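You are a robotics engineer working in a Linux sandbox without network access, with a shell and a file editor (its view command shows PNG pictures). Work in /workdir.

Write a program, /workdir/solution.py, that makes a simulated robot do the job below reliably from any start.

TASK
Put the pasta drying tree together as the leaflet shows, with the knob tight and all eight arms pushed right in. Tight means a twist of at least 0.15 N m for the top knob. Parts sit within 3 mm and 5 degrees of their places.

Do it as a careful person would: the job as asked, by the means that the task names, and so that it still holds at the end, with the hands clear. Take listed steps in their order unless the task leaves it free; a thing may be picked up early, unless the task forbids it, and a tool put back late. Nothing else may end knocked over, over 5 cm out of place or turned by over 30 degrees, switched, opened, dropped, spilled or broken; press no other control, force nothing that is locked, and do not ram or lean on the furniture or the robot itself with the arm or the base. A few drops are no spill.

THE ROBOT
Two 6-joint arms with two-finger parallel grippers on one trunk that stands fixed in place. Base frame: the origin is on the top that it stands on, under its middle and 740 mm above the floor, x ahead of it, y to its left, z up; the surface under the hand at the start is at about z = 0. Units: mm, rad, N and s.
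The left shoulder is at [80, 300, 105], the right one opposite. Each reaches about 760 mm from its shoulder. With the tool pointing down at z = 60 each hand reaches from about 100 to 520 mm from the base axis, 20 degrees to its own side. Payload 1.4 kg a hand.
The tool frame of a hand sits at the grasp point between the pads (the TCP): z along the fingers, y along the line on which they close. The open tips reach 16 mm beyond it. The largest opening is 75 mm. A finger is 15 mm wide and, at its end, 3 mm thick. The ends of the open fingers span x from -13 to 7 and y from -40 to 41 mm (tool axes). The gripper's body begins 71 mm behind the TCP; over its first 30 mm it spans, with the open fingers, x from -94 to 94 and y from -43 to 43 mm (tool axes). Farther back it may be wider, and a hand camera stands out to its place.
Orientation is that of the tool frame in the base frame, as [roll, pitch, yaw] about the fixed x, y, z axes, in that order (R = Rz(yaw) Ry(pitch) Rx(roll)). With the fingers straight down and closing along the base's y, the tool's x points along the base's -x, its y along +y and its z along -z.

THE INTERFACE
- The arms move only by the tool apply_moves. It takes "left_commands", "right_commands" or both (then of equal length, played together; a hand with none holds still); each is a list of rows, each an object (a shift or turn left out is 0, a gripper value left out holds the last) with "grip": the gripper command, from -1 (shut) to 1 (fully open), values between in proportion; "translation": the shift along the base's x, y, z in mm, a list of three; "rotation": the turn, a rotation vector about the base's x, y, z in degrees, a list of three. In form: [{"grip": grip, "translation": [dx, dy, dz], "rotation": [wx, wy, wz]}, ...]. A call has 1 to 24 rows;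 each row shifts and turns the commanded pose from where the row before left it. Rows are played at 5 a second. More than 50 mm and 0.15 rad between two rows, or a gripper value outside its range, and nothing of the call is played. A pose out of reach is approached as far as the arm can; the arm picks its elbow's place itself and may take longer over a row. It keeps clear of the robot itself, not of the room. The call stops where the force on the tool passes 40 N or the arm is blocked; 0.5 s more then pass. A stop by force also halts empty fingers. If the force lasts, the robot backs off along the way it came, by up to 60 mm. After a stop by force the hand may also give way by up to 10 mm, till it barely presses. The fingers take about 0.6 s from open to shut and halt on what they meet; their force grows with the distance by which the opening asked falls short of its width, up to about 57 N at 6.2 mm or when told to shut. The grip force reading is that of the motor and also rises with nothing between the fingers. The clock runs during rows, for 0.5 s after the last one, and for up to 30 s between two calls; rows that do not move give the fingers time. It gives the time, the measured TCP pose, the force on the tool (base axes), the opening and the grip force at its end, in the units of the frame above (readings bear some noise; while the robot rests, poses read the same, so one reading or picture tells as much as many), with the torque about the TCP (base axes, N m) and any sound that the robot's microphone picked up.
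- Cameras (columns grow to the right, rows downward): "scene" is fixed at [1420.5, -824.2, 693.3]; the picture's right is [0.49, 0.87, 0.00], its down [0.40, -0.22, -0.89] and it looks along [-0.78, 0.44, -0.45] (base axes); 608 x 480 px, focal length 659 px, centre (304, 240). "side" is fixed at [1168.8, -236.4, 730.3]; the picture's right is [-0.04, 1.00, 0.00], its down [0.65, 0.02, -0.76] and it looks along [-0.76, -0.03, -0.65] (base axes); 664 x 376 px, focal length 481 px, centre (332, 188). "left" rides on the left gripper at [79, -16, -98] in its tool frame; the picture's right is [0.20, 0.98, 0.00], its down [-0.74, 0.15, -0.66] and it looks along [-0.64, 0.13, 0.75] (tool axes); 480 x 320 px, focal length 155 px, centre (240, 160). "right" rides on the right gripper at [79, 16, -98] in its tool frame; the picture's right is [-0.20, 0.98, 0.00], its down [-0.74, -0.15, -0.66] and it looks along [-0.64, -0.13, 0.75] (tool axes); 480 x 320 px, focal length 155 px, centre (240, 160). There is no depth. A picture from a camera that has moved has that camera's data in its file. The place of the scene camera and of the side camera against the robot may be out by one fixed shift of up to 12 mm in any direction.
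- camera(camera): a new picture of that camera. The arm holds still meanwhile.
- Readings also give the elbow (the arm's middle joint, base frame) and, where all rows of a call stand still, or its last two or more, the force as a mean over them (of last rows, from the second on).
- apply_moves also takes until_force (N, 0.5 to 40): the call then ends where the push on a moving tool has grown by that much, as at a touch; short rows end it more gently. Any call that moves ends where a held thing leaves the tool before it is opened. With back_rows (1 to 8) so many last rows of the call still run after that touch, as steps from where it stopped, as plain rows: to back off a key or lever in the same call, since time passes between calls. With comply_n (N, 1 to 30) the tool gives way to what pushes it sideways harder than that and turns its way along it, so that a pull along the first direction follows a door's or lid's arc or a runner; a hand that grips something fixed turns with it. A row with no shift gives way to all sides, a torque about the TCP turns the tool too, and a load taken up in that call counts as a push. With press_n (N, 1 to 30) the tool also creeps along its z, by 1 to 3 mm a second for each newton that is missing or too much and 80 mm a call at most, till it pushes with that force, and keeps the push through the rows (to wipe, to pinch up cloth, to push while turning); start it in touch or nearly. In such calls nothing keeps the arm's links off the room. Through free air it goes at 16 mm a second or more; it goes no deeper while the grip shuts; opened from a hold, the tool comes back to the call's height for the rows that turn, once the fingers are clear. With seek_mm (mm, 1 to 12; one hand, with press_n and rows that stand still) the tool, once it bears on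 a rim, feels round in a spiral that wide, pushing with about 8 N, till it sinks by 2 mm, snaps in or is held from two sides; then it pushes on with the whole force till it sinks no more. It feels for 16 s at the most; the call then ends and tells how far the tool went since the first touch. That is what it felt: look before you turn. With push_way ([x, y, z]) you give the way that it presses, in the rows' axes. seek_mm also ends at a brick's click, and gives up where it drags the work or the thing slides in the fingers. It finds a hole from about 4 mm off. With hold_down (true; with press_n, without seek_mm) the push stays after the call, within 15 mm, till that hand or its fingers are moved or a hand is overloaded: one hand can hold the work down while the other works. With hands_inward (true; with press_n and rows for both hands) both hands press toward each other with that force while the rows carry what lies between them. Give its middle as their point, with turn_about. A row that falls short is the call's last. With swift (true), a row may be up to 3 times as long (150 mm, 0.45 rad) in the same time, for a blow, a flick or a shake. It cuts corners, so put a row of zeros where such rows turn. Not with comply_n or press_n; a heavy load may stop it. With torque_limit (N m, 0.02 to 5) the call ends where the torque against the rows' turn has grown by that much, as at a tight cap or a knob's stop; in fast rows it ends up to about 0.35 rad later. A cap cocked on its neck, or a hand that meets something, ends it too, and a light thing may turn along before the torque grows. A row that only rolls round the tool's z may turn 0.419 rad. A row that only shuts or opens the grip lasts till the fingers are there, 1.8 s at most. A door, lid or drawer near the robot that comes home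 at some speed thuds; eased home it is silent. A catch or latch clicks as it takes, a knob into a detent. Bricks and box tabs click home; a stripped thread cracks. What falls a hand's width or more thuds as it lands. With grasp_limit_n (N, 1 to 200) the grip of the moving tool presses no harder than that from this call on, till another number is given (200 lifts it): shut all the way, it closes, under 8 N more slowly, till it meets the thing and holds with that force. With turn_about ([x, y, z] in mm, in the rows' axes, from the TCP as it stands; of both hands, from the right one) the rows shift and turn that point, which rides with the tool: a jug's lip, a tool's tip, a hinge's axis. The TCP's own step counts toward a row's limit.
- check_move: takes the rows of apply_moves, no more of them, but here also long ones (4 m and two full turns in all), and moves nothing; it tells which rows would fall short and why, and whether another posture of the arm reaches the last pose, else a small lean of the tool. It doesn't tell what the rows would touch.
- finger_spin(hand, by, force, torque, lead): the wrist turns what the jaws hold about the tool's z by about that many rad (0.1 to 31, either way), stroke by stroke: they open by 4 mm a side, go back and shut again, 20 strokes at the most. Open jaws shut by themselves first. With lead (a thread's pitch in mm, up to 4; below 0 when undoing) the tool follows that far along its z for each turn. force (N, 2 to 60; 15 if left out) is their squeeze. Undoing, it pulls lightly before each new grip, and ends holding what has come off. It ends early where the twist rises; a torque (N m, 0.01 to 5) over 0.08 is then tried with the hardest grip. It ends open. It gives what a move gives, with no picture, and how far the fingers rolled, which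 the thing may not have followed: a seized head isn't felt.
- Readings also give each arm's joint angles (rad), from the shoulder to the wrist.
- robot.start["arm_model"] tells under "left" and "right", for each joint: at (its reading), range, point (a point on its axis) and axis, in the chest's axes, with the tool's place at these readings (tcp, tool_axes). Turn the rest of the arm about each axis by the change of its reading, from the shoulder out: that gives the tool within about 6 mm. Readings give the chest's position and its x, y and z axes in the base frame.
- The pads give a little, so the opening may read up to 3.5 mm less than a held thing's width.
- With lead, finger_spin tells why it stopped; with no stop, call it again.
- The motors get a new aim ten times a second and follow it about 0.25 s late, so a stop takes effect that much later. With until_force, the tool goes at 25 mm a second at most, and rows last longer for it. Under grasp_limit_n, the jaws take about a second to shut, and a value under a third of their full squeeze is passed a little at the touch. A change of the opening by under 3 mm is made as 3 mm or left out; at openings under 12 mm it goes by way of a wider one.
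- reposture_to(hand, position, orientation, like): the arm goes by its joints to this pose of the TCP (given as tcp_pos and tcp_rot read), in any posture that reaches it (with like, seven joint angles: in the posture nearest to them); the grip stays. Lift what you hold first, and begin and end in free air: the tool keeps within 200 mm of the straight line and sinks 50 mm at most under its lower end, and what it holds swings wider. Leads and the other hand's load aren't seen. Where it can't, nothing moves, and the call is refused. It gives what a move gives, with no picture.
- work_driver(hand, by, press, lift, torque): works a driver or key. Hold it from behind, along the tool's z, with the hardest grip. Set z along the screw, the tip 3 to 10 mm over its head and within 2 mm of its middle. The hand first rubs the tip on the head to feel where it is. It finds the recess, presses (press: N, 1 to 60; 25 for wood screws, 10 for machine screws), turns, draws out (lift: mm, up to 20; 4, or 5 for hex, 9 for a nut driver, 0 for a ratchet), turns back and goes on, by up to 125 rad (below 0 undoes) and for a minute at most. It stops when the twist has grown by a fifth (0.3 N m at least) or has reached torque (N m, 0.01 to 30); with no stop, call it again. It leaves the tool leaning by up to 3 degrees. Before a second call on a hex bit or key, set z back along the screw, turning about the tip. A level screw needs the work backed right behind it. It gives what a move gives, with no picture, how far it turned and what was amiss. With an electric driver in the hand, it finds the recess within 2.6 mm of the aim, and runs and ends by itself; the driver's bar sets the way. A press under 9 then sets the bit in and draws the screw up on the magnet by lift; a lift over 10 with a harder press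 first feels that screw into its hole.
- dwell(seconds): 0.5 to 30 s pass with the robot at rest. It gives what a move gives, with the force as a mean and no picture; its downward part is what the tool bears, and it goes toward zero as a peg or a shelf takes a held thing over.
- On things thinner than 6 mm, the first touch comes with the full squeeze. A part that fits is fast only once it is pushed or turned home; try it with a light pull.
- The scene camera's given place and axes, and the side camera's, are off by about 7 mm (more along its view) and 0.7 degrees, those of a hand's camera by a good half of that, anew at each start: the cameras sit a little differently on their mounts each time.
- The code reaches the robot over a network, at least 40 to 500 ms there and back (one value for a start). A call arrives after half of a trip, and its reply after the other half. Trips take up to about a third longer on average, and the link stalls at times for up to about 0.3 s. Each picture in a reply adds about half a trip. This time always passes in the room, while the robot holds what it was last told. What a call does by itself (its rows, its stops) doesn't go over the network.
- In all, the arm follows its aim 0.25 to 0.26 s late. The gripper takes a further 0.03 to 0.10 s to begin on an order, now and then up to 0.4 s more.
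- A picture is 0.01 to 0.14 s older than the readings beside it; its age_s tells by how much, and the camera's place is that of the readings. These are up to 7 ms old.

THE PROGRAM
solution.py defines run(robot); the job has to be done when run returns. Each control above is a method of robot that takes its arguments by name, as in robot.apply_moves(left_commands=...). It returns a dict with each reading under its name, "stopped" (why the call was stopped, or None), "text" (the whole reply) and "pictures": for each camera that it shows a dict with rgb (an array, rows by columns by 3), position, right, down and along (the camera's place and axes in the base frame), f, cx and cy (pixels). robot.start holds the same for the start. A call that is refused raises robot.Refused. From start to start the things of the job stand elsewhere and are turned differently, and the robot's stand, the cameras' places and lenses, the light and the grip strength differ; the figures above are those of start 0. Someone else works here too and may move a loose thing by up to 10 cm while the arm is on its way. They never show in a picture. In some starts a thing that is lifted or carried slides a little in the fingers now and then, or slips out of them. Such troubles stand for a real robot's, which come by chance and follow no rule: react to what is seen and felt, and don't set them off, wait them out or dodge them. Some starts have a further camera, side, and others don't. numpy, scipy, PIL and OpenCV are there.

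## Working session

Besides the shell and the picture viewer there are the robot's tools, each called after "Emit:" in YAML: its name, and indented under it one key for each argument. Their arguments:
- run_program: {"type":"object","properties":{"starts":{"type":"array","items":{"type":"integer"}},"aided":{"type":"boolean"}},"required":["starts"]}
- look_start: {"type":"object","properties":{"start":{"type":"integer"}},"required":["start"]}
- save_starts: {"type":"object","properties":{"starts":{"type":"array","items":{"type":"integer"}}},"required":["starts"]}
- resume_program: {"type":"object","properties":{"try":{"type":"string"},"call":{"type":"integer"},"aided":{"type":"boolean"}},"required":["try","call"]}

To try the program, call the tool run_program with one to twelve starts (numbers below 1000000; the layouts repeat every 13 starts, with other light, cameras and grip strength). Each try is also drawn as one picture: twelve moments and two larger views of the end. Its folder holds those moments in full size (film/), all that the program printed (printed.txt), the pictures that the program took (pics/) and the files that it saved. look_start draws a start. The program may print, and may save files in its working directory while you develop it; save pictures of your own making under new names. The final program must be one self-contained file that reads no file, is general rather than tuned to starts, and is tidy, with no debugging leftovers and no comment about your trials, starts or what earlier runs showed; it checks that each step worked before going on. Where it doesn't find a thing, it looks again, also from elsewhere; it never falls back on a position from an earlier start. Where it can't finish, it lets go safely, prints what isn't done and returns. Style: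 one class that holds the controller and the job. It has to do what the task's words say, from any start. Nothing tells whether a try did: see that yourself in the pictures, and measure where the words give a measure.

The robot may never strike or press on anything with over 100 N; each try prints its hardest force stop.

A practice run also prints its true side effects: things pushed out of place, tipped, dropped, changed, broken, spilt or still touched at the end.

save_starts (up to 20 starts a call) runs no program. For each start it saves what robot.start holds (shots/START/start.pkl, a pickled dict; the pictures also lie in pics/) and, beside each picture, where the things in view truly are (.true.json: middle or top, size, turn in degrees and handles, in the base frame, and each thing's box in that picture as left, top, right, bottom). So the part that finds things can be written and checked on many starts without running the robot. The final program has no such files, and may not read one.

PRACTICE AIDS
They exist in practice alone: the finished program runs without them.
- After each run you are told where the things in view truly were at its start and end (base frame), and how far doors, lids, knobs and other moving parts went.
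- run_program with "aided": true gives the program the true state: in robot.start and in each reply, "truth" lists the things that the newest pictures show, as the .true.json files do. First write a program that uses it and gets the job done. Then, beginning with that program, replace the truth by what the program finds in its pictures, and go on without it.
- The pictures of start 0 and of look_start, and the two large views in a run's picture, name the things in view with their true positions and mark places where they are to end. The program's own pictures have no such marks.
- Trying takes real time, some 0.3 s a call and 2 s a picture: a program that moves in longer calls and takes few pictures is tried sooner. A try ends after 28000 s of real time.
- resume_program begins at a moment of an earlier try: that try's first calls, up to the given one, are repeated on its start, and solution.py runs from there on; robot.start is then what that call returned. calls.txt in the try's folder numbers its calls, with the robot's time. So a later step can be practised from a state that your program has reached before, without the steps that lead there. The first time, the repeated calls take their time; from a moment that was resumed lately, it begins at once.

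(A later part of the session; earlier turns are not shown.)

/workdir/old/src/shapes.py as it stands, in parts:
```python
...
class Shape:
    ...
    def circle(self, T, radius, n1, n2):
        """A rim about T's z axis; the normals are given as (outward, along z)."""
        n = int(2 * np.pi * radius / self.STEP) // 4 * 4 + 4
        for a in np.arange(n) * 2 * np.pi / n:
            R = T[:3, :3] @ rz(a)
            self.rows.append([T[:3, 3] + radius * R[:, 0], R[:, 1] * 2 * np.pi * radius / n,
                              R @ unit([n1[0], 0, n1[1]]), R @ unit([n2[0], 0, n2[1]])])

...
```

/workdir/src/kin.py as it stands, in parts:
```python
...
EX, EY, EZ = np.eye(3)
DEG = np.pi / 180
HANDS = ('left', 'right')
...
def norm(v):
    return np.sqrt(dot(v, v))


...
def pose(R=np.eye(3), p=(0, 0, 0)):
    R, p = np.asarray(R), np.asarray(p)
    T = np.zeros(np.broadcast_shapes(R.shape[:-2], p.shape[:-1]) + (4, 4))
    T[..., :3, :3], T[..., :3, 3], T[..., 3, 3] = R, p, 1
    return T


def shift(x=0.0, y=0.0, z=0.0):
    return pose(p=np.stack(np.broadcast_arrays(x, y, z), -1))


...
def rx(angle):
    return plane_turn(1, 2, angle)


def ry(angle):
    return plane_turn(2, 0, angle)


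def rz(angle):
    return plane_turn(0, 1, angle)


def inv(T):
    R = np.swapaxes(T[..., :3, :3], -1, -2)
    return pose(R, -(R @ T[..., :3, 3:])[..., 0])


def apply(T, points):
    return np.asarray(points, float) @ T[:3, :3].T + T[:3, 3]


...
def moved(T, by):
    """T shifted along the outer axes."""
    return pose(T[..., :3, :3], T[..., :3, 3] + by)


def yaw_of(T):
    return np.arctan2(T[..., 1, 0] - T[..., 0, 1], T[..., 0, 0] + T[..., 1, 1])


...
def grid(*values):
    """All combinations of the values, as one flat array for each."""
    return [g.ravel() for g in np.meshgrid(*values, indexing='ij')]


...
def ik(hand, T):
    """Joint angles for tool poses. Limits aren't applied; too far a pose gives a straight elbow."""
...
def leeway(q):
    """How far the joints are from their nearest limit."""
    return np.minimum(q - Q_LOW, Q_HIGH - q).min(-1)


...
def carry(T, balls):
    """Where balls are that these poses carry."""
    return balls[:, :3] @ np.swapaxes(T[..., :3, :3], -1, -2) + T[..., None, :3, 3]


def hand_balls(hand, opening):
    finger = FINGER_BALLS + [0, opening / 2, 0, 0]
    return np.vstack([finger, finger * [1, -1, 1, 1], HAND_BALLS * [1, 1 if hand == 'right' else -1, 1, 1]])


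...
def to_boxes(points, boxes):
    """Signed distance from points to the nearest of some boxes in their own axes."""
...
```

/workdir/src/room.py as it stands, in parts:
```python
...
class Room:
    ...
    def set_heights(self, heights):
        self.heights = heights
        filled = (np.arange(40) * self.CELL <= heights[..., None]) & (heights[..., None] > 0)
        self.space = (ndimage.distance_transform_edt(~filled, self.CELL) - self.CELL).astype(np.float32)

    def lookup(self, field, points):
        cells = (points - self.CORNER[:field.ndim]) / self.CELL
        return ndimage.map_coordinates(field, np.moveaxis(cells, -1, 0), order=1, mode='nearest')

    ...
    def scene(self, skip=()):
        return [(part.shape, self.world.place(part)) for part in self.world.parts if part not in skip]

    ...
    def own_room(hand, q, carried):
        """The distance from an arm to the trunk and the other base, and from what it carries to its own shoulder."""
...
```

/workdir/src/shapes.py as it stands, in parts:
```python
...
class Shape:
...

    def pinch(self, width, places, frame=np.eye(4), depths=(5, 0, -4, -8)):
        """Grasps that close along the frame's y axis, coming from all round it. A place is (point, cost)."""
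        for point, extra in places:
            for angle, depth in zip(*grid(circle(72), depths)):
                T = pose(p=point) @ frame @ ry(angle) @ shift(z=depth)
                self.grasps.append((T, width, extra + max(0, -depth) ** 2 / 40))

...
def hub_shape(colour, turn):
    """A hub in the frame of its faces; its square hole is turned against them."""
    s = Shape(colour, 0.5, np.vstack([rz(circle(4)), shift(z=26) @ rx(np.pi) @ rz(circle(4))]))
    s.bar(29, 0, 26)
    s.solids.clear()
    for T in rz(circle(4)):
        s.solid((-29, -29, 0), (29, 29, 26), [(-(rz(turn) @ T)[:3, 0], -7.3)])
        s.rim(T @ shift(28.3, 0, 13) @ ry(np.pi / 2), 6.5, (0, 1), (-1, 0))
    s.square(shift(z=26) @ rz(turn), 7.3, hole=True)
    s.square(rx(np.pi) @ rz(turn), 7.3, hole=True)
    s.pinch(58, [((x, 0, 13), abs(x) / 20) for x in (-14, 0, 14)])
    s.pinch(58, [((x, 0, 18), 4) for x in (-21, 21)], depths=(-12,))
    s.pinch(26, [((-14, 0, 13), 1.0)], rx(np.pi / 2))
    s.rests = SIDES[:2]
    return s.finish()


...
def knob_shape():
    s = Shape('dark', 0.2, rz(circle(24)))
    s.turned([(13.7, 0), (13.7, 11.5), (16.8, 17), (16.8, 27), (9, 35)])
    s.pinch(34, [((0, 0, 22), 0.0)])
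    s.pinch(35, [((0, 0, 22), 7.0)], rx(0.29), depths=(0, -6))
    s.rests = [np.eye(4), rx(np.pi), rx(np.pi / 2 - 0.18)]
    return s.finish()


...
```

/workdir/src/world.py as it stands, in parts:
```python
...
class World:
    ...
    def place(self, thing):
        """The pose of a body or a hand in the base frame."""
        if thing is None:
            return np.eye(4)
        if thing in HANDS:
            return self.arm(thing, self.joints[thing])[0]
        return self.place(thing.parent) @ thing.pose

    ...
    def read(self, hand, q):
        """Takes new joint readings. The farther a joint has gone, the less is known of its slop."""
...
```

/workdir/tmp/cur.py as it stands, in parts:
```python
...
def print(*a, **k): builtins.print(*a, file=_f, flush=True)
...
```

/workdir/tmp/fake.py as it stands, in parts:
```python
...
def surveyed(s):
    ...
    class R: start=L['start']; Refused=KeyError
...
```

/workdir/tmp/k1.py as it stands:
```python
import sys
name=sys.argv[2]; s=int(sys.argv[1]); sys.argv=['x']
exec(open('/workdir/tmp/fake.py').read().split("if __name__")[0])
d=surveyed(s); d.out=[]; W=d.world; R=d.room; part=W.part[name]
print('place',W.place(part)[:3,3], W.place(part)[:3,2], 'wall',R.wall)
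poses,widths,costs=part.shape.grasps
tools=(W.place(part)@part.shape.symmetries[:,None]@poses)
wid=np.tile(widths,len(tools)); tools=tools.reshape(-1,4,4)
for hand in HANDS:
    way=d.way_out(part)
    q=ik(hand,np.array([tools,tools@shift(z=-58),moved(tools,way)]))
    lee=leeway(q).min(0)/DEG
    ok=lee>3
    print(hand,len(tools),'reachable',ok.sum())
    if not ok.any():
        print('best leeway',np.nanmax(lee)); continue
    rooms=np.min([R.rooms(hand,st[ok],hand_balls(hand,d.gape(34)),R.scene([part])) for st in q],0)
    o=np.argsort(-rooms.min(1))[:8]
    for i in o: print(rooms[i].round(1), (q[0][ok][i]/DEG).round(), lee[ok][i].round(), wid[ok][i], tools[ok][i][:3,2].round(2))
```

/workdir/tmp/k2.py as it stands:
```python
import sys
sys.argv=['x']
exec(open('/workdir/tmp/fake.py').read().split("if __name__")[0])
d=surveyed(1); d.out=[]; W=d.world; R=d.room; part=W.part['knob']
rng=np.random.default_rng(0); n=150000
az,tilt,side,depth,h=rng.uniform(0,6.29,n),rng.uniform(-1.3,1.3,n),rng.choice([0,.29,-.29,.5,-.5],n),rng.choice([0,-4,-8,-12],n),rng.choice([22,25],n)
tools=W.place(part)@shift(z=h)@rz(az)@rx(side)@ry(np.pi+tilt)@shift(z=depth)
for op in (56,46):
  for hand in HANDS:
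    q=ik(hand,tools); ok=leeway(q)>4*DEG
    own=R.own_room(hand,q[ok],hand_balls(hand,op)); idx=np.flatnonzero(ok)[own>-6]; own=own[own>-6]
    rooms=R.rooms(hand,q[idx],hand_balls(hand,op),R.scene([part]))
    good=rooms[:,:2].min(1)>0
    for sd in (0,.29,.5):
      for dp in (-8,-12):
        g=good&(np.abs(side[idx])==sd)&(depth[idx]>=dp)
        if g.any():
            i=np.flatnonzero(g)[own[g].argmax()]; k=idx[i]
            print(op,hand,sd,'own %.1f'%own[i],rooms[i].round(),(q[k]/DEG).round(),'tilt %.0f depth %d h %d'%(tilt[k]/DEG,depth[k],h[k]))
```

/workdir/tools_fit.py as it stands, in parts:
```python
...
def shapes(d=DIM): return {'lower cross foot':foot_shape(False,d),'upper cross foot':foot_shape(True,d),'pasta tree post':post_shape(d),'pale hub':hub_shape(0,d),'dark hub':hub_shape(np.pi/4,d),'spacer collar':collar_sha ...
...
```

View /workdir/tmp/m.png

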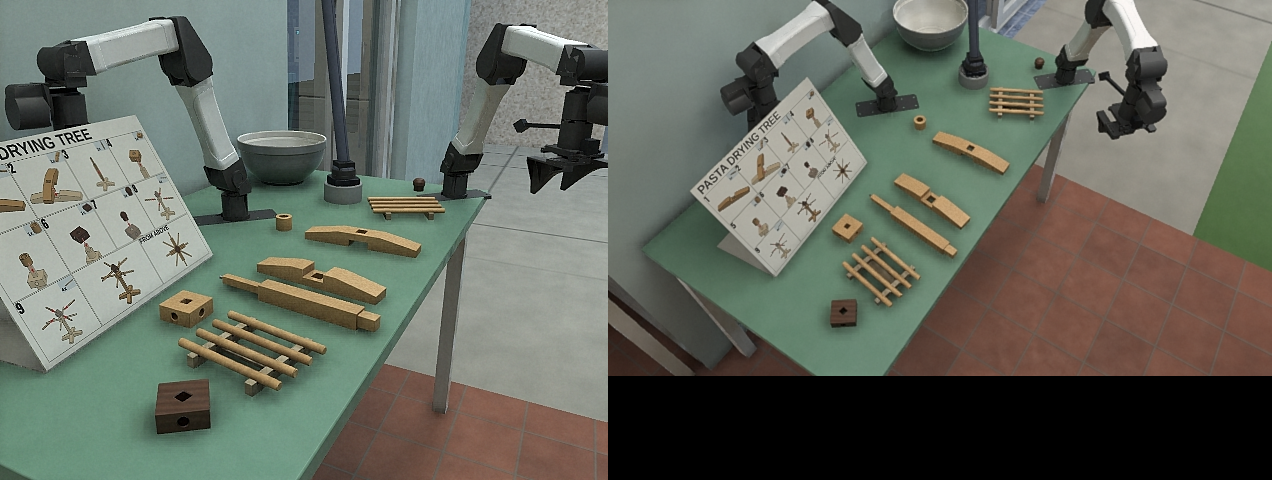

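```bash
cd /workdir; cat > tmp/k3.py <<'E'
import sys
sys.argv=['x']
exec(open('/workdir/tmp/fake.py').read().split("if __name__")[0])
d=surveyed(25); d.out=[]; W=d.world; R=d.room; part=W.part['dark hub']
P=W.place(part); print(P[:3,3], yaw_of(P)/DEG)
for b in W.parts:
    T=W.place(b)
    if norm(T[:3,3]-P[:3,3])<300: print(b.name,T[:3,3].round(),(yaw_of(T)/DEG).round())
rng=np.random.default_rng(0); n=400000
az,tilt,side,x,h=rng.integers(4,size=n)*np.pi/2,rng.uniform(0,1.4,n),rng.uniform(-.4,.4,n),rng.uniform(10,26,n),rng.uniform(12,24,n)
yaw=rng.uniform(-.3,.3,n)*(rng.uniform(size=n)<.5)
side*=rng.uniform(size=n)<.5
tips=P@rz(az)@shift(x,0,h)@rz(yaw)@rx(side)@ry(np.pi+tilt); tools=tips@shift(z=-12)
hand='right'; q=ik(hand,tools); ok=leeway(q)>4*DEG; idx=np.flatnonzero(ok); print(len(idx))
B=hand_balls(hand,75); c=carry(tools[idx],B)
D=[('table',c[...,2]-B[:,3]),('map',R.lookup(R.space,c)-3-B[:,3])]+[(p.name,to_boxes(apply(inv(W.place(p)),c),p.shape.boxes)-B[:,3]) for p in W.parts if p is not part]
M=np.array([x[1] for x in D]); room=M.min((0,2))
for name,g in (('plain',(side[idx]==0)&(yaw[idx]==0)),('side',yaw[idx]==0),('yaw',side[idx]==0),('both',room<99)):
  for xm in (18,21,26):
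    gg=g&(x[idx]<xm)
    i=np.flatnonzero(gg)[room[gg].argmax()]; k=idx[i]; a,b=np.unravel_index(M[:,i].argmin(),M[:,i].shape)
    print(name,'%.1f'%room[i],D[a][0],B[b],'tilt %.0f side %.0f yaw %.0f x %.0f h %.0f'%(tilt[k]/DEG,side[k]/DEG,yaw[k]/DEG,x[k],h[k]),(q[k]/DEG).round(),'table %.0f'%M[0,i].min(), c[i,-1].round())
E
./py tmp/k3.py;  ./py tmp/k1.py 25 knob | grep -A3 reachable
```

```text
[ 749.82 -505.56   -0.24] 81.60604838215994
pale hub [ 514. -473.   -0.] 44.0
dark hub [ 750. -506.   -0.] 82.0
rack [ 659. -404.    0.] -54.0
dowel [ 631. -365.   18.] -54.0
dowel [ 650. -391.   18.] -54.0
dowel [ 668. -417.   18.] -54.0
dowel [ 687. -443.   18.] -54.0
0
left 10368 reachable 1571
[  3.8 -11.8 -13.3  45. ] [-137.  -14.  142.   67.   -9.  -59.] 8.0 35 [ 0.28  0.06 -0.96]
[ -2.  -10.3 -15.6  45. ] [-136.  -14.  143.   65.   -9.  -59.] 9.0 35 [ 0.28  0.06 -0.96]
[  9.5 -18.  -18.1  45. ] [-131.  -21.  146.   60.    2.  -22.] 13.0 34 [ 0.03  0.08 -1.  ]
--
right 10368 reachable 877
[ -2.7 -32.2 -29.5  45. ] [ 98.  50.  57.  59.  13. 102.] 15.0 35 [ 0.19  0.27 -0.94]
[  3.4 -20.7 -32.6  45. ] [ 97.  49.  59.  57.   8. 100.] 17.0 35 [ 0.11  0.28 -0.95]
[ 12.2 -20.7 -32.7  45. ] [ 97.  56.  45.  58. -14. -32.] 12.0 34 [-0.28  0.32 -0.91]Traceback (most recent call last):
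  File "/workdir/tmp/k3.py", line 21, in <module>
    i=np.flatnonzero(gg)[room[gg].argmax()]; k=idx[i]; a,b=np.unravel_index(M[:,i].argmin(),M[:,i].shape)
                         ~~~~~~~~~~~~~~~^^
ValueError: attempt to get argmax of an empty sequence
```

```bash
cd /workdir; sed -i 's/@rx(side)@ry(np.pi+tilt); tools/@rx(side)@ry(np.pi+tilt)@rz(np.pi); tools/' tmp/k3.py; ./py tmp/k3.py | tail -13; sed -i 's/surveyed(1)/surveyed(25)/; s/for op in (56,46)/for op in (56,)/; s/own>-6/own>-16/g' tmp/k2.py; ./py tmp/k2.py
```

```text
32478
plain -13.2 dowel [  85.   18. -106.   20.] tilt 58 side -0 yaw -0 x 18 h 16 [-19.  67.  40.  15.  -9.  -6.] table -12 [ 591. -464.    8.]
plain -11.3 table [  85.   18. -106.   20.] tilt 56 side -0 yaw -0 x 21 h 13 [-19.  68.  38.  18.  -8.  -6.] table -11 [ 588. -464.    9.]
plain -6.6 dowel [  85.   18. -106.   20.] tilt 53 side 0 yaw 0 x 26 h 24 [-19.  72.  25.  30.  -8.  -6.] table 8 [ 583. -463.   28.]
side -12.2 dowel [  85.   18. -106.   20.] tilt 56 side 13 yaw -0 x 18 h 17 [-16.  66.  43.  14.   1. -15.] table -12 [ 591. -466.    8.]
side -10.4 dowel [  85.   18. -106.   20.] tilt 58 side 19 yaw -0 x 20 h 24 [-14.  63.  49.   9.   5. -19.] table -10 [ 588. -467.   10.]
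side -6.4 dowel [  85.   18. -106.   20.] tilt 56 side 15 yaw -0 x 26 h 24 [-15.  63.  48.  12.   3. -16.] table -6 [ 583. -465.   14.]
yaw -1.8 table [  85.   18. -106.   20.] tilt 56 side 0 yaw 8 x 18 h 23 [-20.  73.  26.  26. -16. -11.] table -2 [ 587. -483.   18.]
yaw -0.8 table [  85.   18. -106.   20.] tilt 56 side 0 yaw 8 x 21 h 23 [-20.  72.  28.  26. -16. -12.] table -1 [ 584. -484.   19.]
yaw 3.6 dowel [  85.   18. -106.   20.] tilt 54 side -0 yaw 7 x 25 h 24 [-20.  74.  22.  32. -15. -11.] table 5 [ 580. -480.   25.]
both 2.2 table [  85.   18. -106.   20.] tilt 52 side 20 yaw 12 x 18 h 24 [-16.  68.  36.  21.  -3. -27.] table 2 [ 586. -493.   22.]
both 2.2 table [  85.   18. -106.   20.] tilt 52 side 20 yaw 12 x 18 h 24 [-16.  68.  36.  21.  -3. -27.] table 2 [ 586. -493.   22.]
both 5.9 table [ 5.5 39.1 14.5  1.6] tilt 51 side 16 yaw 14 x 23 h 24 [-17.  72.  27.  29.  -8. -26.] table 6 [ 581. -497.   27.]
56 left 0 own -1.5 [ 14.   0. -18.  45.] [-133.  -26.  147.   60.    0.  -23.] tilt 1 depth -8 h 22
56 left 0 own 0.9 [ 21.   3. -18.  45.] [-134.  -27.  145.   62.    0.  -22.] tilt 0 depth -12 h 25
56 left 0.29 own 7.8 [ 5.  1.  2. 45.] [-138.  -17.  143.   65.   13.   48.] tilt -3 depth -8 h 22
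56 left 0.29 own 7.8 [ 5.  1.  2. 45.] [-138.  -17.  143.   65.   13.   48.] tilt -3 depth -8 h 22
56 left 0.5 own -1.5 [  2.   0. -14.  45.] [-101.  -19.  148.   69.   36.   70.] tilt -29 depth -8 h 25
56 left 0.5 own -1.5 [  2.   0. -14.  45.] [-101.  -19.  148.   69.   36.   70.] tilt -29 depth -8 h 25
56 right 0 own -8.9 [ 15.   2. -37.  45.] [ 93.  51.  55.  52. -28. -49.] tilt -35 depth -8 h 25
56 right 0 own -8.9 [ 15.   2. -37.  45.] [ 93.  51.  55.  52. -28. -49.] tilt -35 depth -8 h 25
56 right 0.29 own 1.6 [  4.   0. -13.  45.] [ 94.  42.  73.  38. -28. -72.] tilt -35 depth -8 h 22
56 right 0.29 own 2.3 [10.  2. -2. 45.] [  93.   55.   46.   69.  -30. -104.] tilt -27 depth -12 h 25
56 right 0.5 own 4.9 [  2.   6. -10.  45.] [ 93.  34.  92.  16. -31. -75.] tilt -39 depth -8 h 25
56 right 0.5 own 7.3 [ 5.  2. -4. 45.] [ 94.  34.  90.  20. -29. -77.] tilt -36 depth -12 h 25
```

```bash
cd /workdir; cat > tmp/k4.py <<'E'
import sys
s=int(sys.argv[1]); sys.argv=['x']
exec(open('/workdir/tmp/fake.py').read().split("if __name__")[0])
d=surveyed(s); d.out=[]; W=d.world; R=d.room; part=W.part['knob']; print(W.place(part)[:3,3])
rng=np.random.default_rng(0); n=250000
az,tilt,side,depth,h=rng.uniform(0,6.29,n),rng.uniform(-.9,.9,n),rng.choice([0,.29,-.29,.15,-.15,.4,-.4],n),rng.choice([0,-4,-8,-12],n),22
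tools=W.place(part)@shift(z=h)@rz(az)@rx(side)@ry(np.pi+tilt)@shift(z=depth)
op=56
for hand in HANDS:
    q=ik(hand,tools); ok=leeway(q)>4*DEG
    own=R.own_room(hand,q[ok],hand_balls(hand,op)); idx=np.flatnonzero(ok)[own>-4]
    T=tools[idx]; Q=ik(hand,np.array([T,T@shift(z=-58),moved(T,40*EZ)]))
    rooms=np.array([R.rooms(hand,x,hand_balls(hand,op),R.scene([part])) for x in Q]); lee=leeway(Q).min(0)/DEG
    for nm,worst in (('all',rooms.min((0,2))),('nomap',rooms[...,[0,2]].min((0,2)))):
     for sd in (0,.15,.29,.4):
        g=(np.abs(side[idx])==sd)&(lee>4)
        if g.any():
            i=np.flatnonzero(g)[worst[g].argmax()]; k=idx[i]
            print(nm,hand,sd,rooms[:,i,:3].round().tolist(),(q[k]/DEG).round(),'tilt %.0f depth %d'%(tilt[k]/DEG,depth[k]))
H=R.heights; i,j=((np.array([-17,236])-R.CORNER[:2])/10).astype(int)
for a in range(i+16,i-24,-2): print(int(R.CORNER[0]+10*a),' '.join('%3d'%H[a,b] for b in range(j+20,j-26,-2)))
E
./py tmp/k4.py 25
```

```text
[-21.86 238.41   0.  ]
all left 0 [[18.0, -7.0, -15.0], [27.0, -10.0, 11.0], [30.0, -7.0, -3.0]] [-132.  -24.  145.   62.    1.  -22.] tilt 3 depth -12
all left 0.15 [[13.0, -2.0, -6.0], [30.0, -3.0, 14.0], [33.0, -2.0, -2.0]] [-137.  -18.  142.   64.   -5.  -36.] tilt 4 depth -12
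all left 0.29 [[2.0, -7.0, -3.0], [30.0, -8.0, 13.0], [32.0, -7.0, -7.0]] [-142.  -16.  143.   65.   12.   52.] tilt -2 depth -4
all left 0.4 [[-5.0, -10.0, -7.0], [20.0, -14.0, 26.0], [27.0, -10.0, -14.0]] [-143.  -10.  141.   70.   15.   80.] tilt -11 depth 0
nomap left 0 [[12.0, -33.0, -6.0], [-6.0, -49.0, 45.0], [14.0, -33.0, 3.0]] [-138.    7.  132.   69.    2.   -4.] tilt 29 depth -8
nomap left 0.15 [[12.0, -28.0, 5.0], [6.0, -39.0, 45.0], [20.0, -28.0, 4.0]] [-141.   -2.  136.   67.   -3.  -17.] tilt 18 depth -12
nomap left 0.29 [[9.0, -23.0, 12.0], [22.0, -26.0, 31.0], [29.0, -23.0, 10.0]] [-143.  -10.  139.   67.    9.   40.] tilt 7 depth -12
nomap left 0.4 [[7.0, -21.0, 19.0], [11.0, -47.0, 30.0], [34.0, -21.0, 11.0]] [-134.  -10.  139.   68.   16.   49.] tilt 0 depth -12
all right 0 [[-29.0, -35.0, -25.0], [-26.0, -27.0, -32.0], [-29.0, -35.0, -9.0]] [100.  31. 100.  -1.   4.   3.] tilt -50 depth -12
all right 0.15 [[4.0, -14.0, -11.0], [45.0, 6.0, -12.0], [44.0, -14.0, -1.0]] [ 96.  58.  42.  67. -23. -78.] tilt -25 depth -4
all right 0.29 [[8.0, -3.0, 2.0], [41.0, 22.0, -4.0], [45.0, -1.0, 19.0]] [  94.   53.   50.   65.  -27. -101.] tilt -25 depth -12
all right 0.4 [[4.0, 2.0, 2.0], [25.0, 28.0, 2.0], [40.0, 3.0, 16.0]] [ 94.  42.  73.  43. -29. -90.] tilt -29 depth -12
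nomap right 0 [[3.0, -55.0, -21.0], [-23.0, -30.0, -8.0], [3.0, -42.0, -4.0]] [102.  50.  55.  50.  16.  32.] tilt -29 depth -12
nomap right 0.15 [[12.0, -34.0, -6.0], [45.0, -11.0, 4.0], [45.0, -30.0, 6.0]] [ 98.  55.  45.  62. -12. -57.] tilt -20 depth -12
nomap right 0.29 [[9.0, -44.0, 12.0], [24.0, -16.0, 21.0], [38.0, -33.0, 22.0]] [ 100.   48.   58.   58.   -9. -100.] tilt -7 depth -12
nomap right 0.4 [[6.0, -43.0, 10.0], [9.0, -20.0, 21.0], [27.0, -37.0, 22.0]] [ 100.   41.   73.   44.   -9. -100.] tilt -5 depth -12
140   0   0   0   0   0   0   0   0   0   0   0   0   0   0   0   0   0   0   0   0   0   0   0
120   0   0   0   0   0   0   0   0   0   0   0   0   0   0   0   0   0   0   0   0   0   0   0
100   0   0   0   0   0   0   0   0   0   0   0   0   0   0   0   0   0   0   0   0   0   0   0
80   0   0   0   0   0   0   0   0   0   0   0   0   0   0   0   0   0   0   0   0   0   0   0
60   0   0   0   0   0   0   0   0   0   0   0   0   0   0   0   0   0   0   0   0   0   0   0
40   0   0   0   0   0   0   0   0   0   0   0   0   0   0   0   0   0   0   0   0   0   0   0
20   0   0   0   0   0   0   0   0   0   0   0   0   0   0   0   0   0   0   0   0   0   0   0
0   0   0   0   0   0   0   0   0   0   0   0   0   0   0   0   0   0   0   0   0   0   0   0
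-20   0   0   0   0   0   0   0   0   0   0   0   0   0   0   0   0   0   0   0   0   0   0   0
-40   0   0   0   0   0   0   0   0   0   0   0   0   0   0   0   0   0 290 290   0   0   0   0
-60   0   0   0   0   0   0   0   0   0   0   0   0   0   0   0   0   0 290 290 290   0   0   0
-80   0   0   0   0   0   0   0   0   0   0   0   0   0   0   0   0   0 290 290 290 290 290   0
-100   0   0   0   0   0   0   0   0   0   0   0   0   0   0   0   0   0 290 290 290 290 290   0
-120   0   0   0   0   0   0   0   0   0   0   0   0   0   0   0   0   0 290 290 240 290 290 220
-140   0   0   0   0   0   0   0   0   0   0   0   0   0   0   0   0   0 290 290 220   0   0 240
-160   0   0   0   0   0   0   0   0   0   0   0   0   0   0   0   0   0 290 290   0   0 120 280
-180   0   0   0   0   0   0   0 290 290 290 290 290 290 290 290 290 290   0   0   0   0   0 290
-200   0   0   0   0   0   0 290 290 290 290 290 290 290 290 290 290 290 160   0   0   0   0 290
-220   0   0   0   0   0 290 290 290 290 290 290 290 290 290 290 290 290 160   0   0   0   0 290
-240   0   0   0   0 290 290 290 290 290 290 290 290 290 290 290 290 290 160   0 100 100   0 290
```

```bash
cd /workdir; cat tmp/v.py; cat tmp/sh.py | head -30
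```

```text
import sys; sys.argv=sys.argv[:1]
__name__='x'; exec(open('/workdir/tmp/fake.py').read())
ims=[]
for s in (0,1,2,3,4,5,6,7,8,9,10,11,25):
    d=surveyed(s); W=d.world; R=d.room
    im=showmap(d.room,truth(s))[::-1,::-1].copy()
    f,E=R.leaflet_fit; c=(apply(E,[(0,-210,0),(0,210,0)])[:,:2]-R.CORNER[:2])/5
    cv2.polylines(im,[np.int32(c[:,::-1])],False,(0,255,255))
    ims.append(im[::-1,::-1].copy()); cv2.putText(ims[-1],'%d %.2f'%(s,f),(5,20),0,.7,(255,255,255))
    print(s,{k:(v[0],v[1].round(2)) for k,v in W.table_tones.items()},[(n,e and round(e)) for n,e,a in errors(W,truth(s)) if e is None or e>9])
    if s==10: v=R.dev[0][1:,:,:,0]; extra=cv2.resize(np.uint8(np.clip(np.stack([v[0],v[2],v[1]],-1)*40,0,255)),None,fx=2,fy=2,interpolation=0)[::-1,::-1]
ims+= [extra,ims[0]*0]
cv2.imwrite('tmp/m.png',np.vstack([np.hstack(ims[i:i+5]) for i in (0,5,10)])[...,::-1])
# sh.py RUN shot... : montage with model overlay (red = seen, blue = not)
exec(open('/workdir/tools_dev.py').read())
d=pickle.load(open(f'/workdir/runs/{sys.argv[1]}/log.pkl','rb'))
W=World(d['start'],np.random.default_rng(0)); SH={b.name:b.shape for b in W.bodies if b.shape}
import os; K=float(os.environ.get('K',1.3)); ims=[]
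for i in map(int,sys.argv[2:]):
    s=d['shots'][i-1]; im=cv2.resize(cv2.imdecode(s['rgb'],1),None,fx=K,fy=K,interpolation=cv2.INTER_CUBIC)
    txt=[]
    for name,T,seen,fit in s.get('parts',()):
        sh=SH[name]
        if not len(sh.edges) or os.environ.get('RAW'): continue
        X=inv(s['camera'])@T; eye=inv(X)[:3,3]; P=sh.contours(eye)[0]; P=P[~sh.hides(eye,P)][::2]; c=apply(X,P); c=c[c[:,2]>20]
        for u in (np.array([s['cx'],s['cy']])+s['f']*c[:,:2]/c[:,2:])*K:
            if abs(u).max()<3000: cv2.circle(im,tuple(int(x) for x in u),0,(0,0,255) if seen else (255,0,0),-1)
        if fit and name!='dowel': txt.append('%s%s'%(name,fit))
    print(i,s['cam'],'call',s['n'],*txt)
    cv2.putText(im,'%d %s'%(i,s['cam']),(4,16),0,.55,(0,255,255),2); ims.append(im)
h=max(i.shape[0] for i in ims); w=max(i.shape[1] for i in ims); ims=[np.pad(i,((0,h-i.shape[0]),(0,w-i.shape[1]),(0,0))) for i in ims]
n=min(len(ims),int(os.environ.get('C',2))); ims+=[0*ims[0]]*(-len(ims)%n)
cv2.imwrite('/workdir/tmp/m.png',np.vstack([np.hstack(ims[i:i+n]) for i in range(0,len(ims),n)]))
```

```bash
cd /workdir; timeout 550 ./py tmp/v.py | cut -c1-200
```

```text
0 {'scene': (9974, array([-0.21, -0.18,  5.1 ], dtype=float32)), 'side': (13488, array([-0.25, -0.17,  5.06], dtype=float32)), 'right': (15633, array([-0.24, -0.16,  5.26], dtype=float32)), 'left': (1
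1 {'scene': (8066, array([-0.22, -0.11,  5.11], dtype=float32)), 'side': (5827, array([-0.23, -0.13,  5.25], dtype=float32)), 'right': (21606, array([-0.17, -0.1 ,  5.16], dtype=float32)), 'left': (18
2 {'scene': (5498, array([-0.21, -0.18,  5.17], dtype=float32)), 'side': (13733, array([-0.21, -0.18,  5.02], dtype=float32)), 'right': (21164, array([-0.18, -0.17,  5.12], dtype=float32)), 'left': (1
3 {'scene': (6919, array([-0.23, -0.18,  4.99], dtype=float32)), 'side': (8125, array([-0.24, -0.21,  5.09], dtype=float32)), 'right': (17422, array([-0.27, -0.17,  5.32], dtype=float32)), 'left': (18
4 {'scene': (10655, array([-0.22, -0.14,  5.22], dtype=float32)), 'side': (13392, array([-0.23, -0.2 ,  5.12], dtype=float32)), 'right': (27290, array([-0.16, -0.16,  5.39], dtype=float32)), 'left': (
5 {'scene': (6510, array([-0.2 , -0.15,  5.11], dtype=float32)), 'side': (4833, array([-0.18, -0.19,  5.06], dtype=float32)), 'right': (20833, array([-0.1 , -0.18,  5.23], dtype=float32)), 'left': (19
6 {'scene': (9247, array([-0.23, -0.16,  5.03], dtype=float32)), 'side': (4448, array([-0.23, -0.17,  5.1 ], dtype=float32)), 'right': (17189, array([-0.21, -0.14,  5.19], dtype=float32)), 'left': (17
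7 {'scene': (5511, array([-0.23, -0.2 ,  4.69], dtype=float32)), 'side': (11547, array([-0.19, -0.22,  4.79], dtype=float32)), 'right': (20570, array([-0.18, -0.2 ,  4.8 ], dtype=float32)), 'left': (1
8 {'scene': (10235, array([-0.19, -0.16,  5.07], dtype=float32)), 'side': (10727, array([-0.12, -0.22,  5.04], dtype=float32)), 'right': (30500, array([-0.17, -0.14,  5.24], dtype=float32)), 'left': (
9 {'scene': (8476, array([-0.22, -0.17,  5.1 ], dtype=float32)), 'side': (10082, array([-0.29, -0.11,  5.01], dtype=float32)), 'right': (27108, array([-0.25, -0.08,  5.29], dtype=float32)), 'left': (1
10 {'scene': (6540, array([-0.22, -0.17,  4.85], dtype=float32)), 'side': (5762, array([-0.  , -0.3 ,  4.87], dtype=float32)), 'right': (19612, array([-0.15, -0.14,  5.12], dtype=float32)), 'left': (1
11 {'scene': (6909, array([-0.22, -0.16,  5.02], dtype=float32)), 'side': (5847, array([-0.26, -0.14,  4.98], dtype=float32)), 'right': (21581, array([-0.11, -0.16,  5.04], dtype=float32)), 'left': (1
25 {'scene': (8822, array([-0.29, -0.16,  4.94], dtype=float32)), 'side': (11625, array([-0.25, -0.17,  4.9 ], dtype=float32)), 'right': (16638, array([-0.23, -0.17,  5.13], dtype=float32)), 'left': (
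```

View /workdir/tmp/m.png

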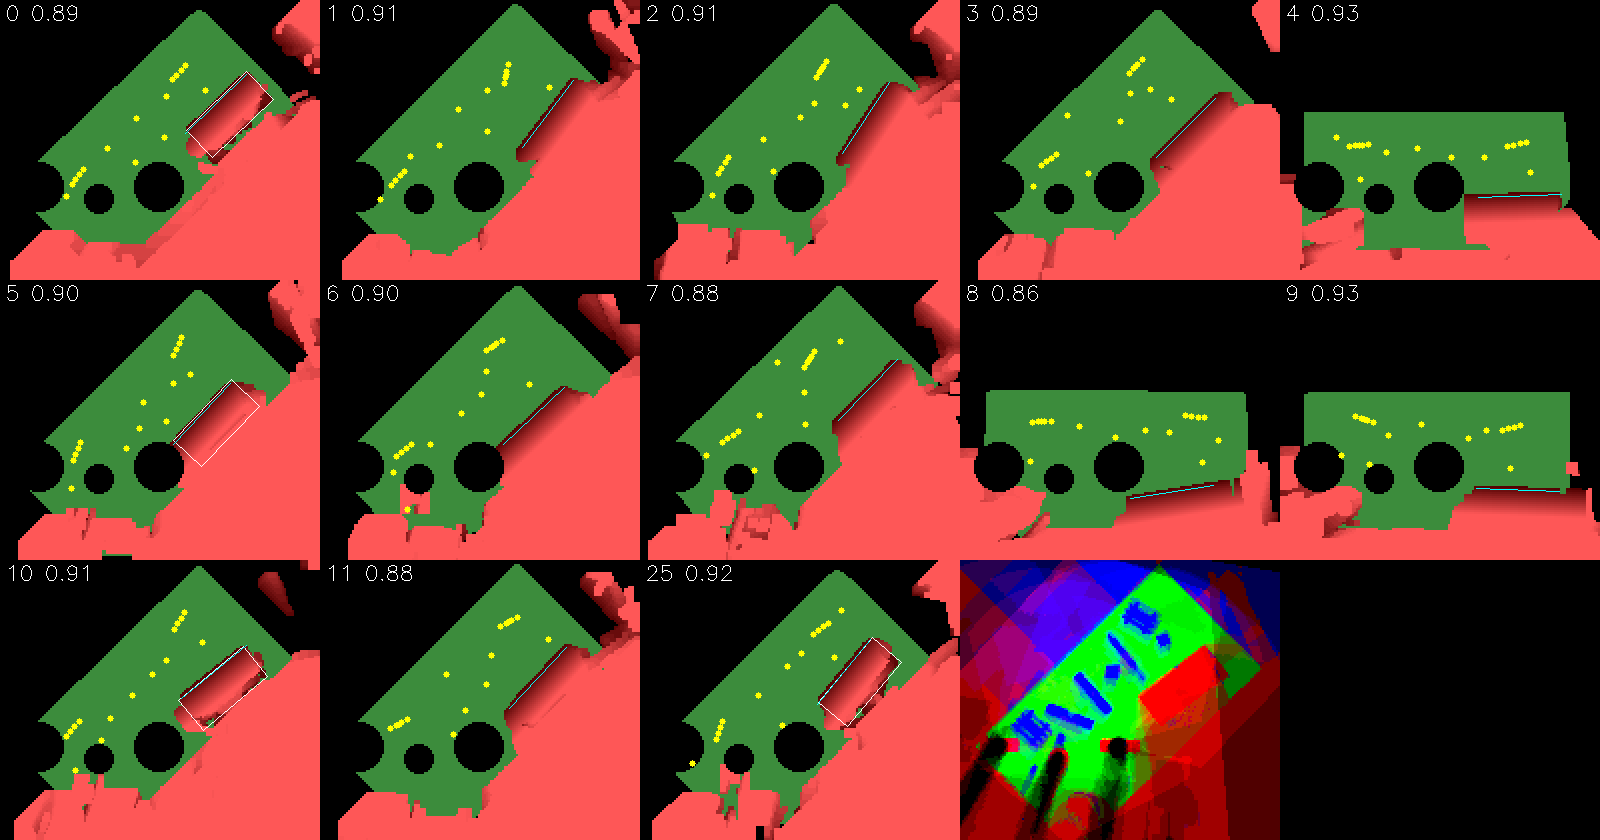

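```bash
cd /workdir; ./py - <<'E'
s=open('src/shapes.py').read()
s=s.replace("""    s.pinch(58, [((x, 0, 18), 4) for x in (-21, 21)], depths=(-12,))
""","""    s.pinch(58, [((x, 0, 18), 4) for x in (-21, 21)], depths=(-12,))
    for skew in (-0.14, 0, 0.14):
        s.pinch(58, [((x, 0, 24), 12) for x in (-22, 22)], rz(skew), depths=(-12,))
""")
s=s.replace("rx(0.29), depths=(0, -6))","rx(0.29), depths=(-3, -7, -11))")
open('src/shapes.py','w').write(s)
s=open('tmp/k1.py').read()
s=s.replace("print('place'","""import os
if os.environ.get('CLEAR'): R.set_heights(R.heights*(norm(R.cells-[-60,60])>float(os.environ['CLEAR'])))
print('place'""")
open('tmp/k1.py','w').write(s)
E
./py tmp/k1.py 25 'dark hub' | tail -9 | head -5; CLEAR=130 ./py tmp/k1.py 25 knob | grep -A3 reachable; CLEAR=300 ./py tmp/k1.py 25 knob | grep -A3 reachable;  ./py tmp/k1.py 1 knob | grep -A3 reachable; grep -n "def jog" -A14 src/world.py
```

```text
right 13216 reachable 867
[ 2.   7.8 45.  45. ] [-20.  74.  24.  29. -16. -12.] 7.0 58 [ 0.82 -0.01 -0.57]
[-10.6  17.4  45.   45. ] [-19.  69.  33.  23.  -8.  -6.] 16.0 58 [ 0.81 -0.12 -0.57]
[-10.7  12.3  45.   45. ] [-21.  65.  45.  12. -17. -10.] 28.0 58 [ 0.87 -0.01 -0.5 ]
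[-10.9  18.7  45.   45. ] [-19.  63.  50.   8.  -9.  -5.] 33.0 58 [ 0.86 -0.13 -0.5 ]
left 12096 reachable 1778
[ 6.9 24.1  0.2 45. ] [-127.    6.  133.   71.    1.  -37.] 4.0 35 [ 0.29  0.4  -0.87]
[ 7.2 13.5 -0.1 45. ] [-129.    1.  135.   70.   -1.  -39.] 5.0 35 [ 0.29  0.32 -0.9 ]
[ 7.5  2.3 -0.4 45. ] [-132.   -3.  136.   69.   -3.  -41.] 6.0 35 [ 0.29  0.24 -0.93]
--
right 12096 reachable 1051
[-12.4  45.  -12.3  45. ] [101.  45.  66.  47.  20.  74.] 32.0 35 [ 0.26  0.42 -0.87]
[-13.6  45.  -11.4  45. ] [100.  51.  53.  64.  19. 104.] 11.0 35 [ 0.28  0.26 -0.93]
[-12.5  45.  -15.5  45. ] [100.  52.  53.  63.  19. 104.] 12.0 35 [ 0.28  0.26 -0.93]
left 12096 reachable 1778
[12.2 45.   5.5 45. ] [-141.   15.  129.   72.    1.   -1.] 3.0 34 [ 0.43  0.38 -0.82]
[ 6.9 45.   3.9 45. ] [-143.    7.  131.   71.   -6.  -25.] 3.0 35 [ 0.45  0.21 -0.87]
[ 3.3 45.   1.4 45. ] [-141.   12.  130.   71.   -5.  -24.] 3.0 35 [ 0.48  0.28 -0.83]
--
right 12096 reachable 1051
[  7.3  45.  -11.4  45. ] [100.  51.  53.  64.  19. 104.] 11.0 35 [ 0.28  0.26 -0.93]
[  6.7  45.  -12.3  45. ] [101.  45.  66.  47.  20.  74.] 32.0 35 [ 0.26  0.42 -0.87]
[  3.6  45.  -15.5  45. ] [100.  52.  53.  63.  19. 104.] 12.0 35 [ 0.28  0.26 -0.93]
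left 12096 reachable 1888
[ 12.2  20.5 -19.9  45. ] [-125.   12.  128.   70.   -3.    5.] 5.0 34 [ 0.33  0.38 -0.87]
[ 12.4 -12.4 -20.4  45. ] [-133.    5.  132.   67.   -6.   12.] 7.0 34 [ 0.35  0.24 -0.91]
[  1.  -20.5 -20.7  45. ] [-133.   11.  132.   66.   -6.   11.] 8.0 34 [ 0.41  0.28 -0.87]
--
right 12096 reachable 1328
[ 6.6 45.   9.8 45. ] [97. 33. 85. 35. 15. 63.] 44.0 35 [ 0.2   0.45 -0.87]
[ 6.9 45.   3.7 45. ] [96. 35. 82. 39. 10. 62.] 40.0 35 [ 0.13  0.41 -0.9 ]
[ 3.2 45.   5.7 45. ] [97. 34. 85. 35. 15. 63.] 45.0 35 [ 0.2   0.45 -0.87]
140:    def jog(self, body, scale=1.0):
141-        """Allows for a nudge, by which a body and those that it rests on have moved within their play."""
142-        for link in body.stack():
143-            self.cov[link.state, link.state] += link.play * (scale if link is body.root() else min(scale, 1.5)) ** 2
144-
145-    def hold(self, body, hand):
146-        """Lets a body move with a hand from now on."""
147-        H = self.relative(body, hand)
148-        body.pose, body.parent = inv(self.place(hand)) @ self.place(body), hand
149-        self.cov[body.state] = H @ self.cov
150-        self.cov[:, body.state] = self.cov @ H.T
151-        body.play = scatter(sigmas((1, 0.1, 1), (0.4, 1.5, 0.4)), inv(body.pose))
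152-        body.found, body.fitted = True, False
153-
154-    def reset(self, body, parent, T, sigma, play):
```

```bash
cd /workdir; ./py - <<'E'
s=open('src/shapes.py').read()
a=s.index("    s.pinch(58, [((x, 0, 18), 4)"); b=s.index("    s.pinch(26,")
s=s[:a]+"""    brink = [((x, 0, z), 4 + 0.7 * (z - x - 38)) for x in (-20, -23) for z in (18, 21, 24)]
    for skew in (0, -0.1, 0.1, -0.18, 0.18):
        s.pinch(58, [(point, cost + 30 * abs(skew)) for point, cost in brink], rz(skew), (-12,), range(120, 141, 2))
"""+s[b:]
s=s.replace('''depths=(5, 0, -4, -8)):
        """Grasps that close along the frame's y axis, coming from all round it. A place is (point, cost)."""
        for point, extra in places:
            for angle, depth in zip(*grid(circle(72), depths)):
                T = pose(p=point) @ frame @ ry(angle) @ shift(z=depth)''','''depths=(5, 0, -4, -8), angles=range(0, 360, 5)):
        """Grasps that close along the frame's y axis, coming from angles round it. A place is (point, cost)."""
        for point, extra in places:
            for angle, depth in zip(*grid(angles, depths)):
                T = pose(p=point) @ frame @ ry(angle * DEG) @ shift(z=depth)''')
open('src/shapes.py','w').write(s)
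E
./py tmp/k1.py 25 'dark hub' | tail -9; ./py tmp/k1.py 7 'dark hub' | tail -9 | head -5; (./py tmp/fake.py 25 10 > tmp/o1.txt 2>&1 &) ; timeout 500 ./py tmp/fake.py 1 11 > tmp/o2.txt 2>&1; sleep 20; cut -c1-1000 tmp/o1.txt tmp/o2.txt
```

```text
right 11856 reachable 861
[-0.   8.6 45.  45. ] [-20.  74.  22.  31. -14. -10.] 5.0 58 [ 0.81 -0.04 -0.59]
[-0.   9.2 45.  45. ] [-20.  74.  24.  30. -14. -10.] 6.0 58 [ 0.81 -0.04 -0.59]
[-0.5 13.3 45.  45. ] [-20.  69.  35.  22. -14. -10.] 17.0 58 [ 0.83 -0.04 -0.56]
[-0.5  8.1 45.  45. ] [-21.  72.  29.  26. -19. -13.] 11.0 58 [ 0.83  0.03 -0.56]
[-0.5  5.  45.  45. ] [-21.  75.  23.  29. -19. -13.] 5.0 58 [ 0.83  0.03 -0.56]
[-1.5  9.6 45.  45. ] [-20.  74.  25.  29. -14. -10.] 8.0 58 [ 0.81 -0.04 -0.59]
[-2.2 12.2 45.  45. ] [-20.  71.  31.  24. -14. -10.] 14.0 58 [ 0.83 -0.04 -0.56]
[-3.5 13.3 45.  45. ] [-20.  69.  35.  21. -14. -10.] 18.0 58 [ 0.83 -0.04 -0.56]
right 11856 reachable 1222
[16.6 45.  45.  45. ] [-18.  70.  24.  44.   2.   2.] 7.0 58 [ 0.63 -0.23 -0.74]
[16.6 45.  45.  45. ] [-19.  70.  23.  45.  -3.  -3.] 6.0 58 [ 0.65 -0.17 -0.74]
[16.6 45.  45.  45. ] [-19.  66.  33.  37.  -3.  -3.] 16.0 58 [ 0.67 -0.17 -0.72]
[16.6 45.  45.  45. ] [-20.  66.  32.  38.  -7.  -7.] 14.0 58 [ 0.68 -0.12 -0.72]
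Not done: fit the knob, tighten the knob, push in arm 1, push in arm 2, push in arm 3, push in arm 4, push in arm 5, push in arm 6, push in arm 7, push in arm 8, check the arms. At the last try there is no way to grasp the knob.
== 25 cpu 374 robot 618 site 410 -130 59[] | lower foot:r 4.4 | upper foot:r 4.6 | post:r 5.2 | pale hub:r 12.5 | collar:l inf/13.4 | collar:l 2.5 | dark hub:r 38.7/43.7 | cr | cr | cr | LIMIT right [-18.  63.  17.  46.  -4. -80.] | cr | dark hub:r 38.7/43.9 | LIMIT right [-18.  62.  18.  46.  -4. -78.] | knob:l inf/inf | cl | cl | cl | cl | knob:l inf/inf | cl | cl | cl | cl | knob:l inf/inf | cl | cl | cl | cl | knob:l inf/inf | cl | cl | cl | cl | FAILURE there is no way to grasp the knob | knob:l inf/inf | cl | cl | cl | cl | knob:l inf/inf | cl | cl | cl | cl | knob:l inf/inf | cl | cl | cl | cl | knob:l inf/inf | cl | cl | cl | FAILURE there is no way to grasp the knob
== 1 cpu 122 robot 1523 site 410 -100 59[] | lower foot:r 4.5 | upper foot:r 4.9 | post:r 4.2 | unwatched post | pale hub:r 12.0 | collar:r 5.9 | dark hub:r 7.0 | knob:l inf/18.8 | knob:r 1.7 | first turn 11 | TIGHTEN left 23 -5.9 | TIGHTEN right 23 5.7 | arc 23 | Pp2 | dowel:r 11.7 | Pp1 | dowel:l 6.7 | Pp0 | dowel:r 5.3 | Pp3 | dowel:l 3.3 | Pd3 | dowel:r 8.3 | Pd2 | dowel:l 6.3 | Pd1 | dowel:r 6.0 | Pd0 | dowel:l 5.1 | cr | cr
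== 11 cpu 259 robot 1151 site 320 -85 165[] | lower foot:r 4.7 | upper foot:r 4.3 | unwatched upper foot | post:r 4.2 | pale hub:r 14.8/10.2 | pale hub:r 0.1 | collar:l 6.7 | dark hub:r 5.7 | knob:l 4.2 | first turn 5 | TIGHTEN left 24 -10.9 | TIGHTEN right 21 -11.7 | arc 24 | Pp1 | dowel:r 15.4/45.6 | Pp0 | dowel:l 7.6 | unwatched dowel | Pp2 | dowel:l 6.1 | Pp3 | dowel:l 4.8 | Pd1 | dowel:r 30.9/85.4 | cr | cr | cr | cr | dowel:r 30.9/85.2 | Pd2 | dowel:r 23.5/50.0 | Pd0 | dowel:r 11.0 | Pd3 | dowel:l 3.9 | cr | cr
```

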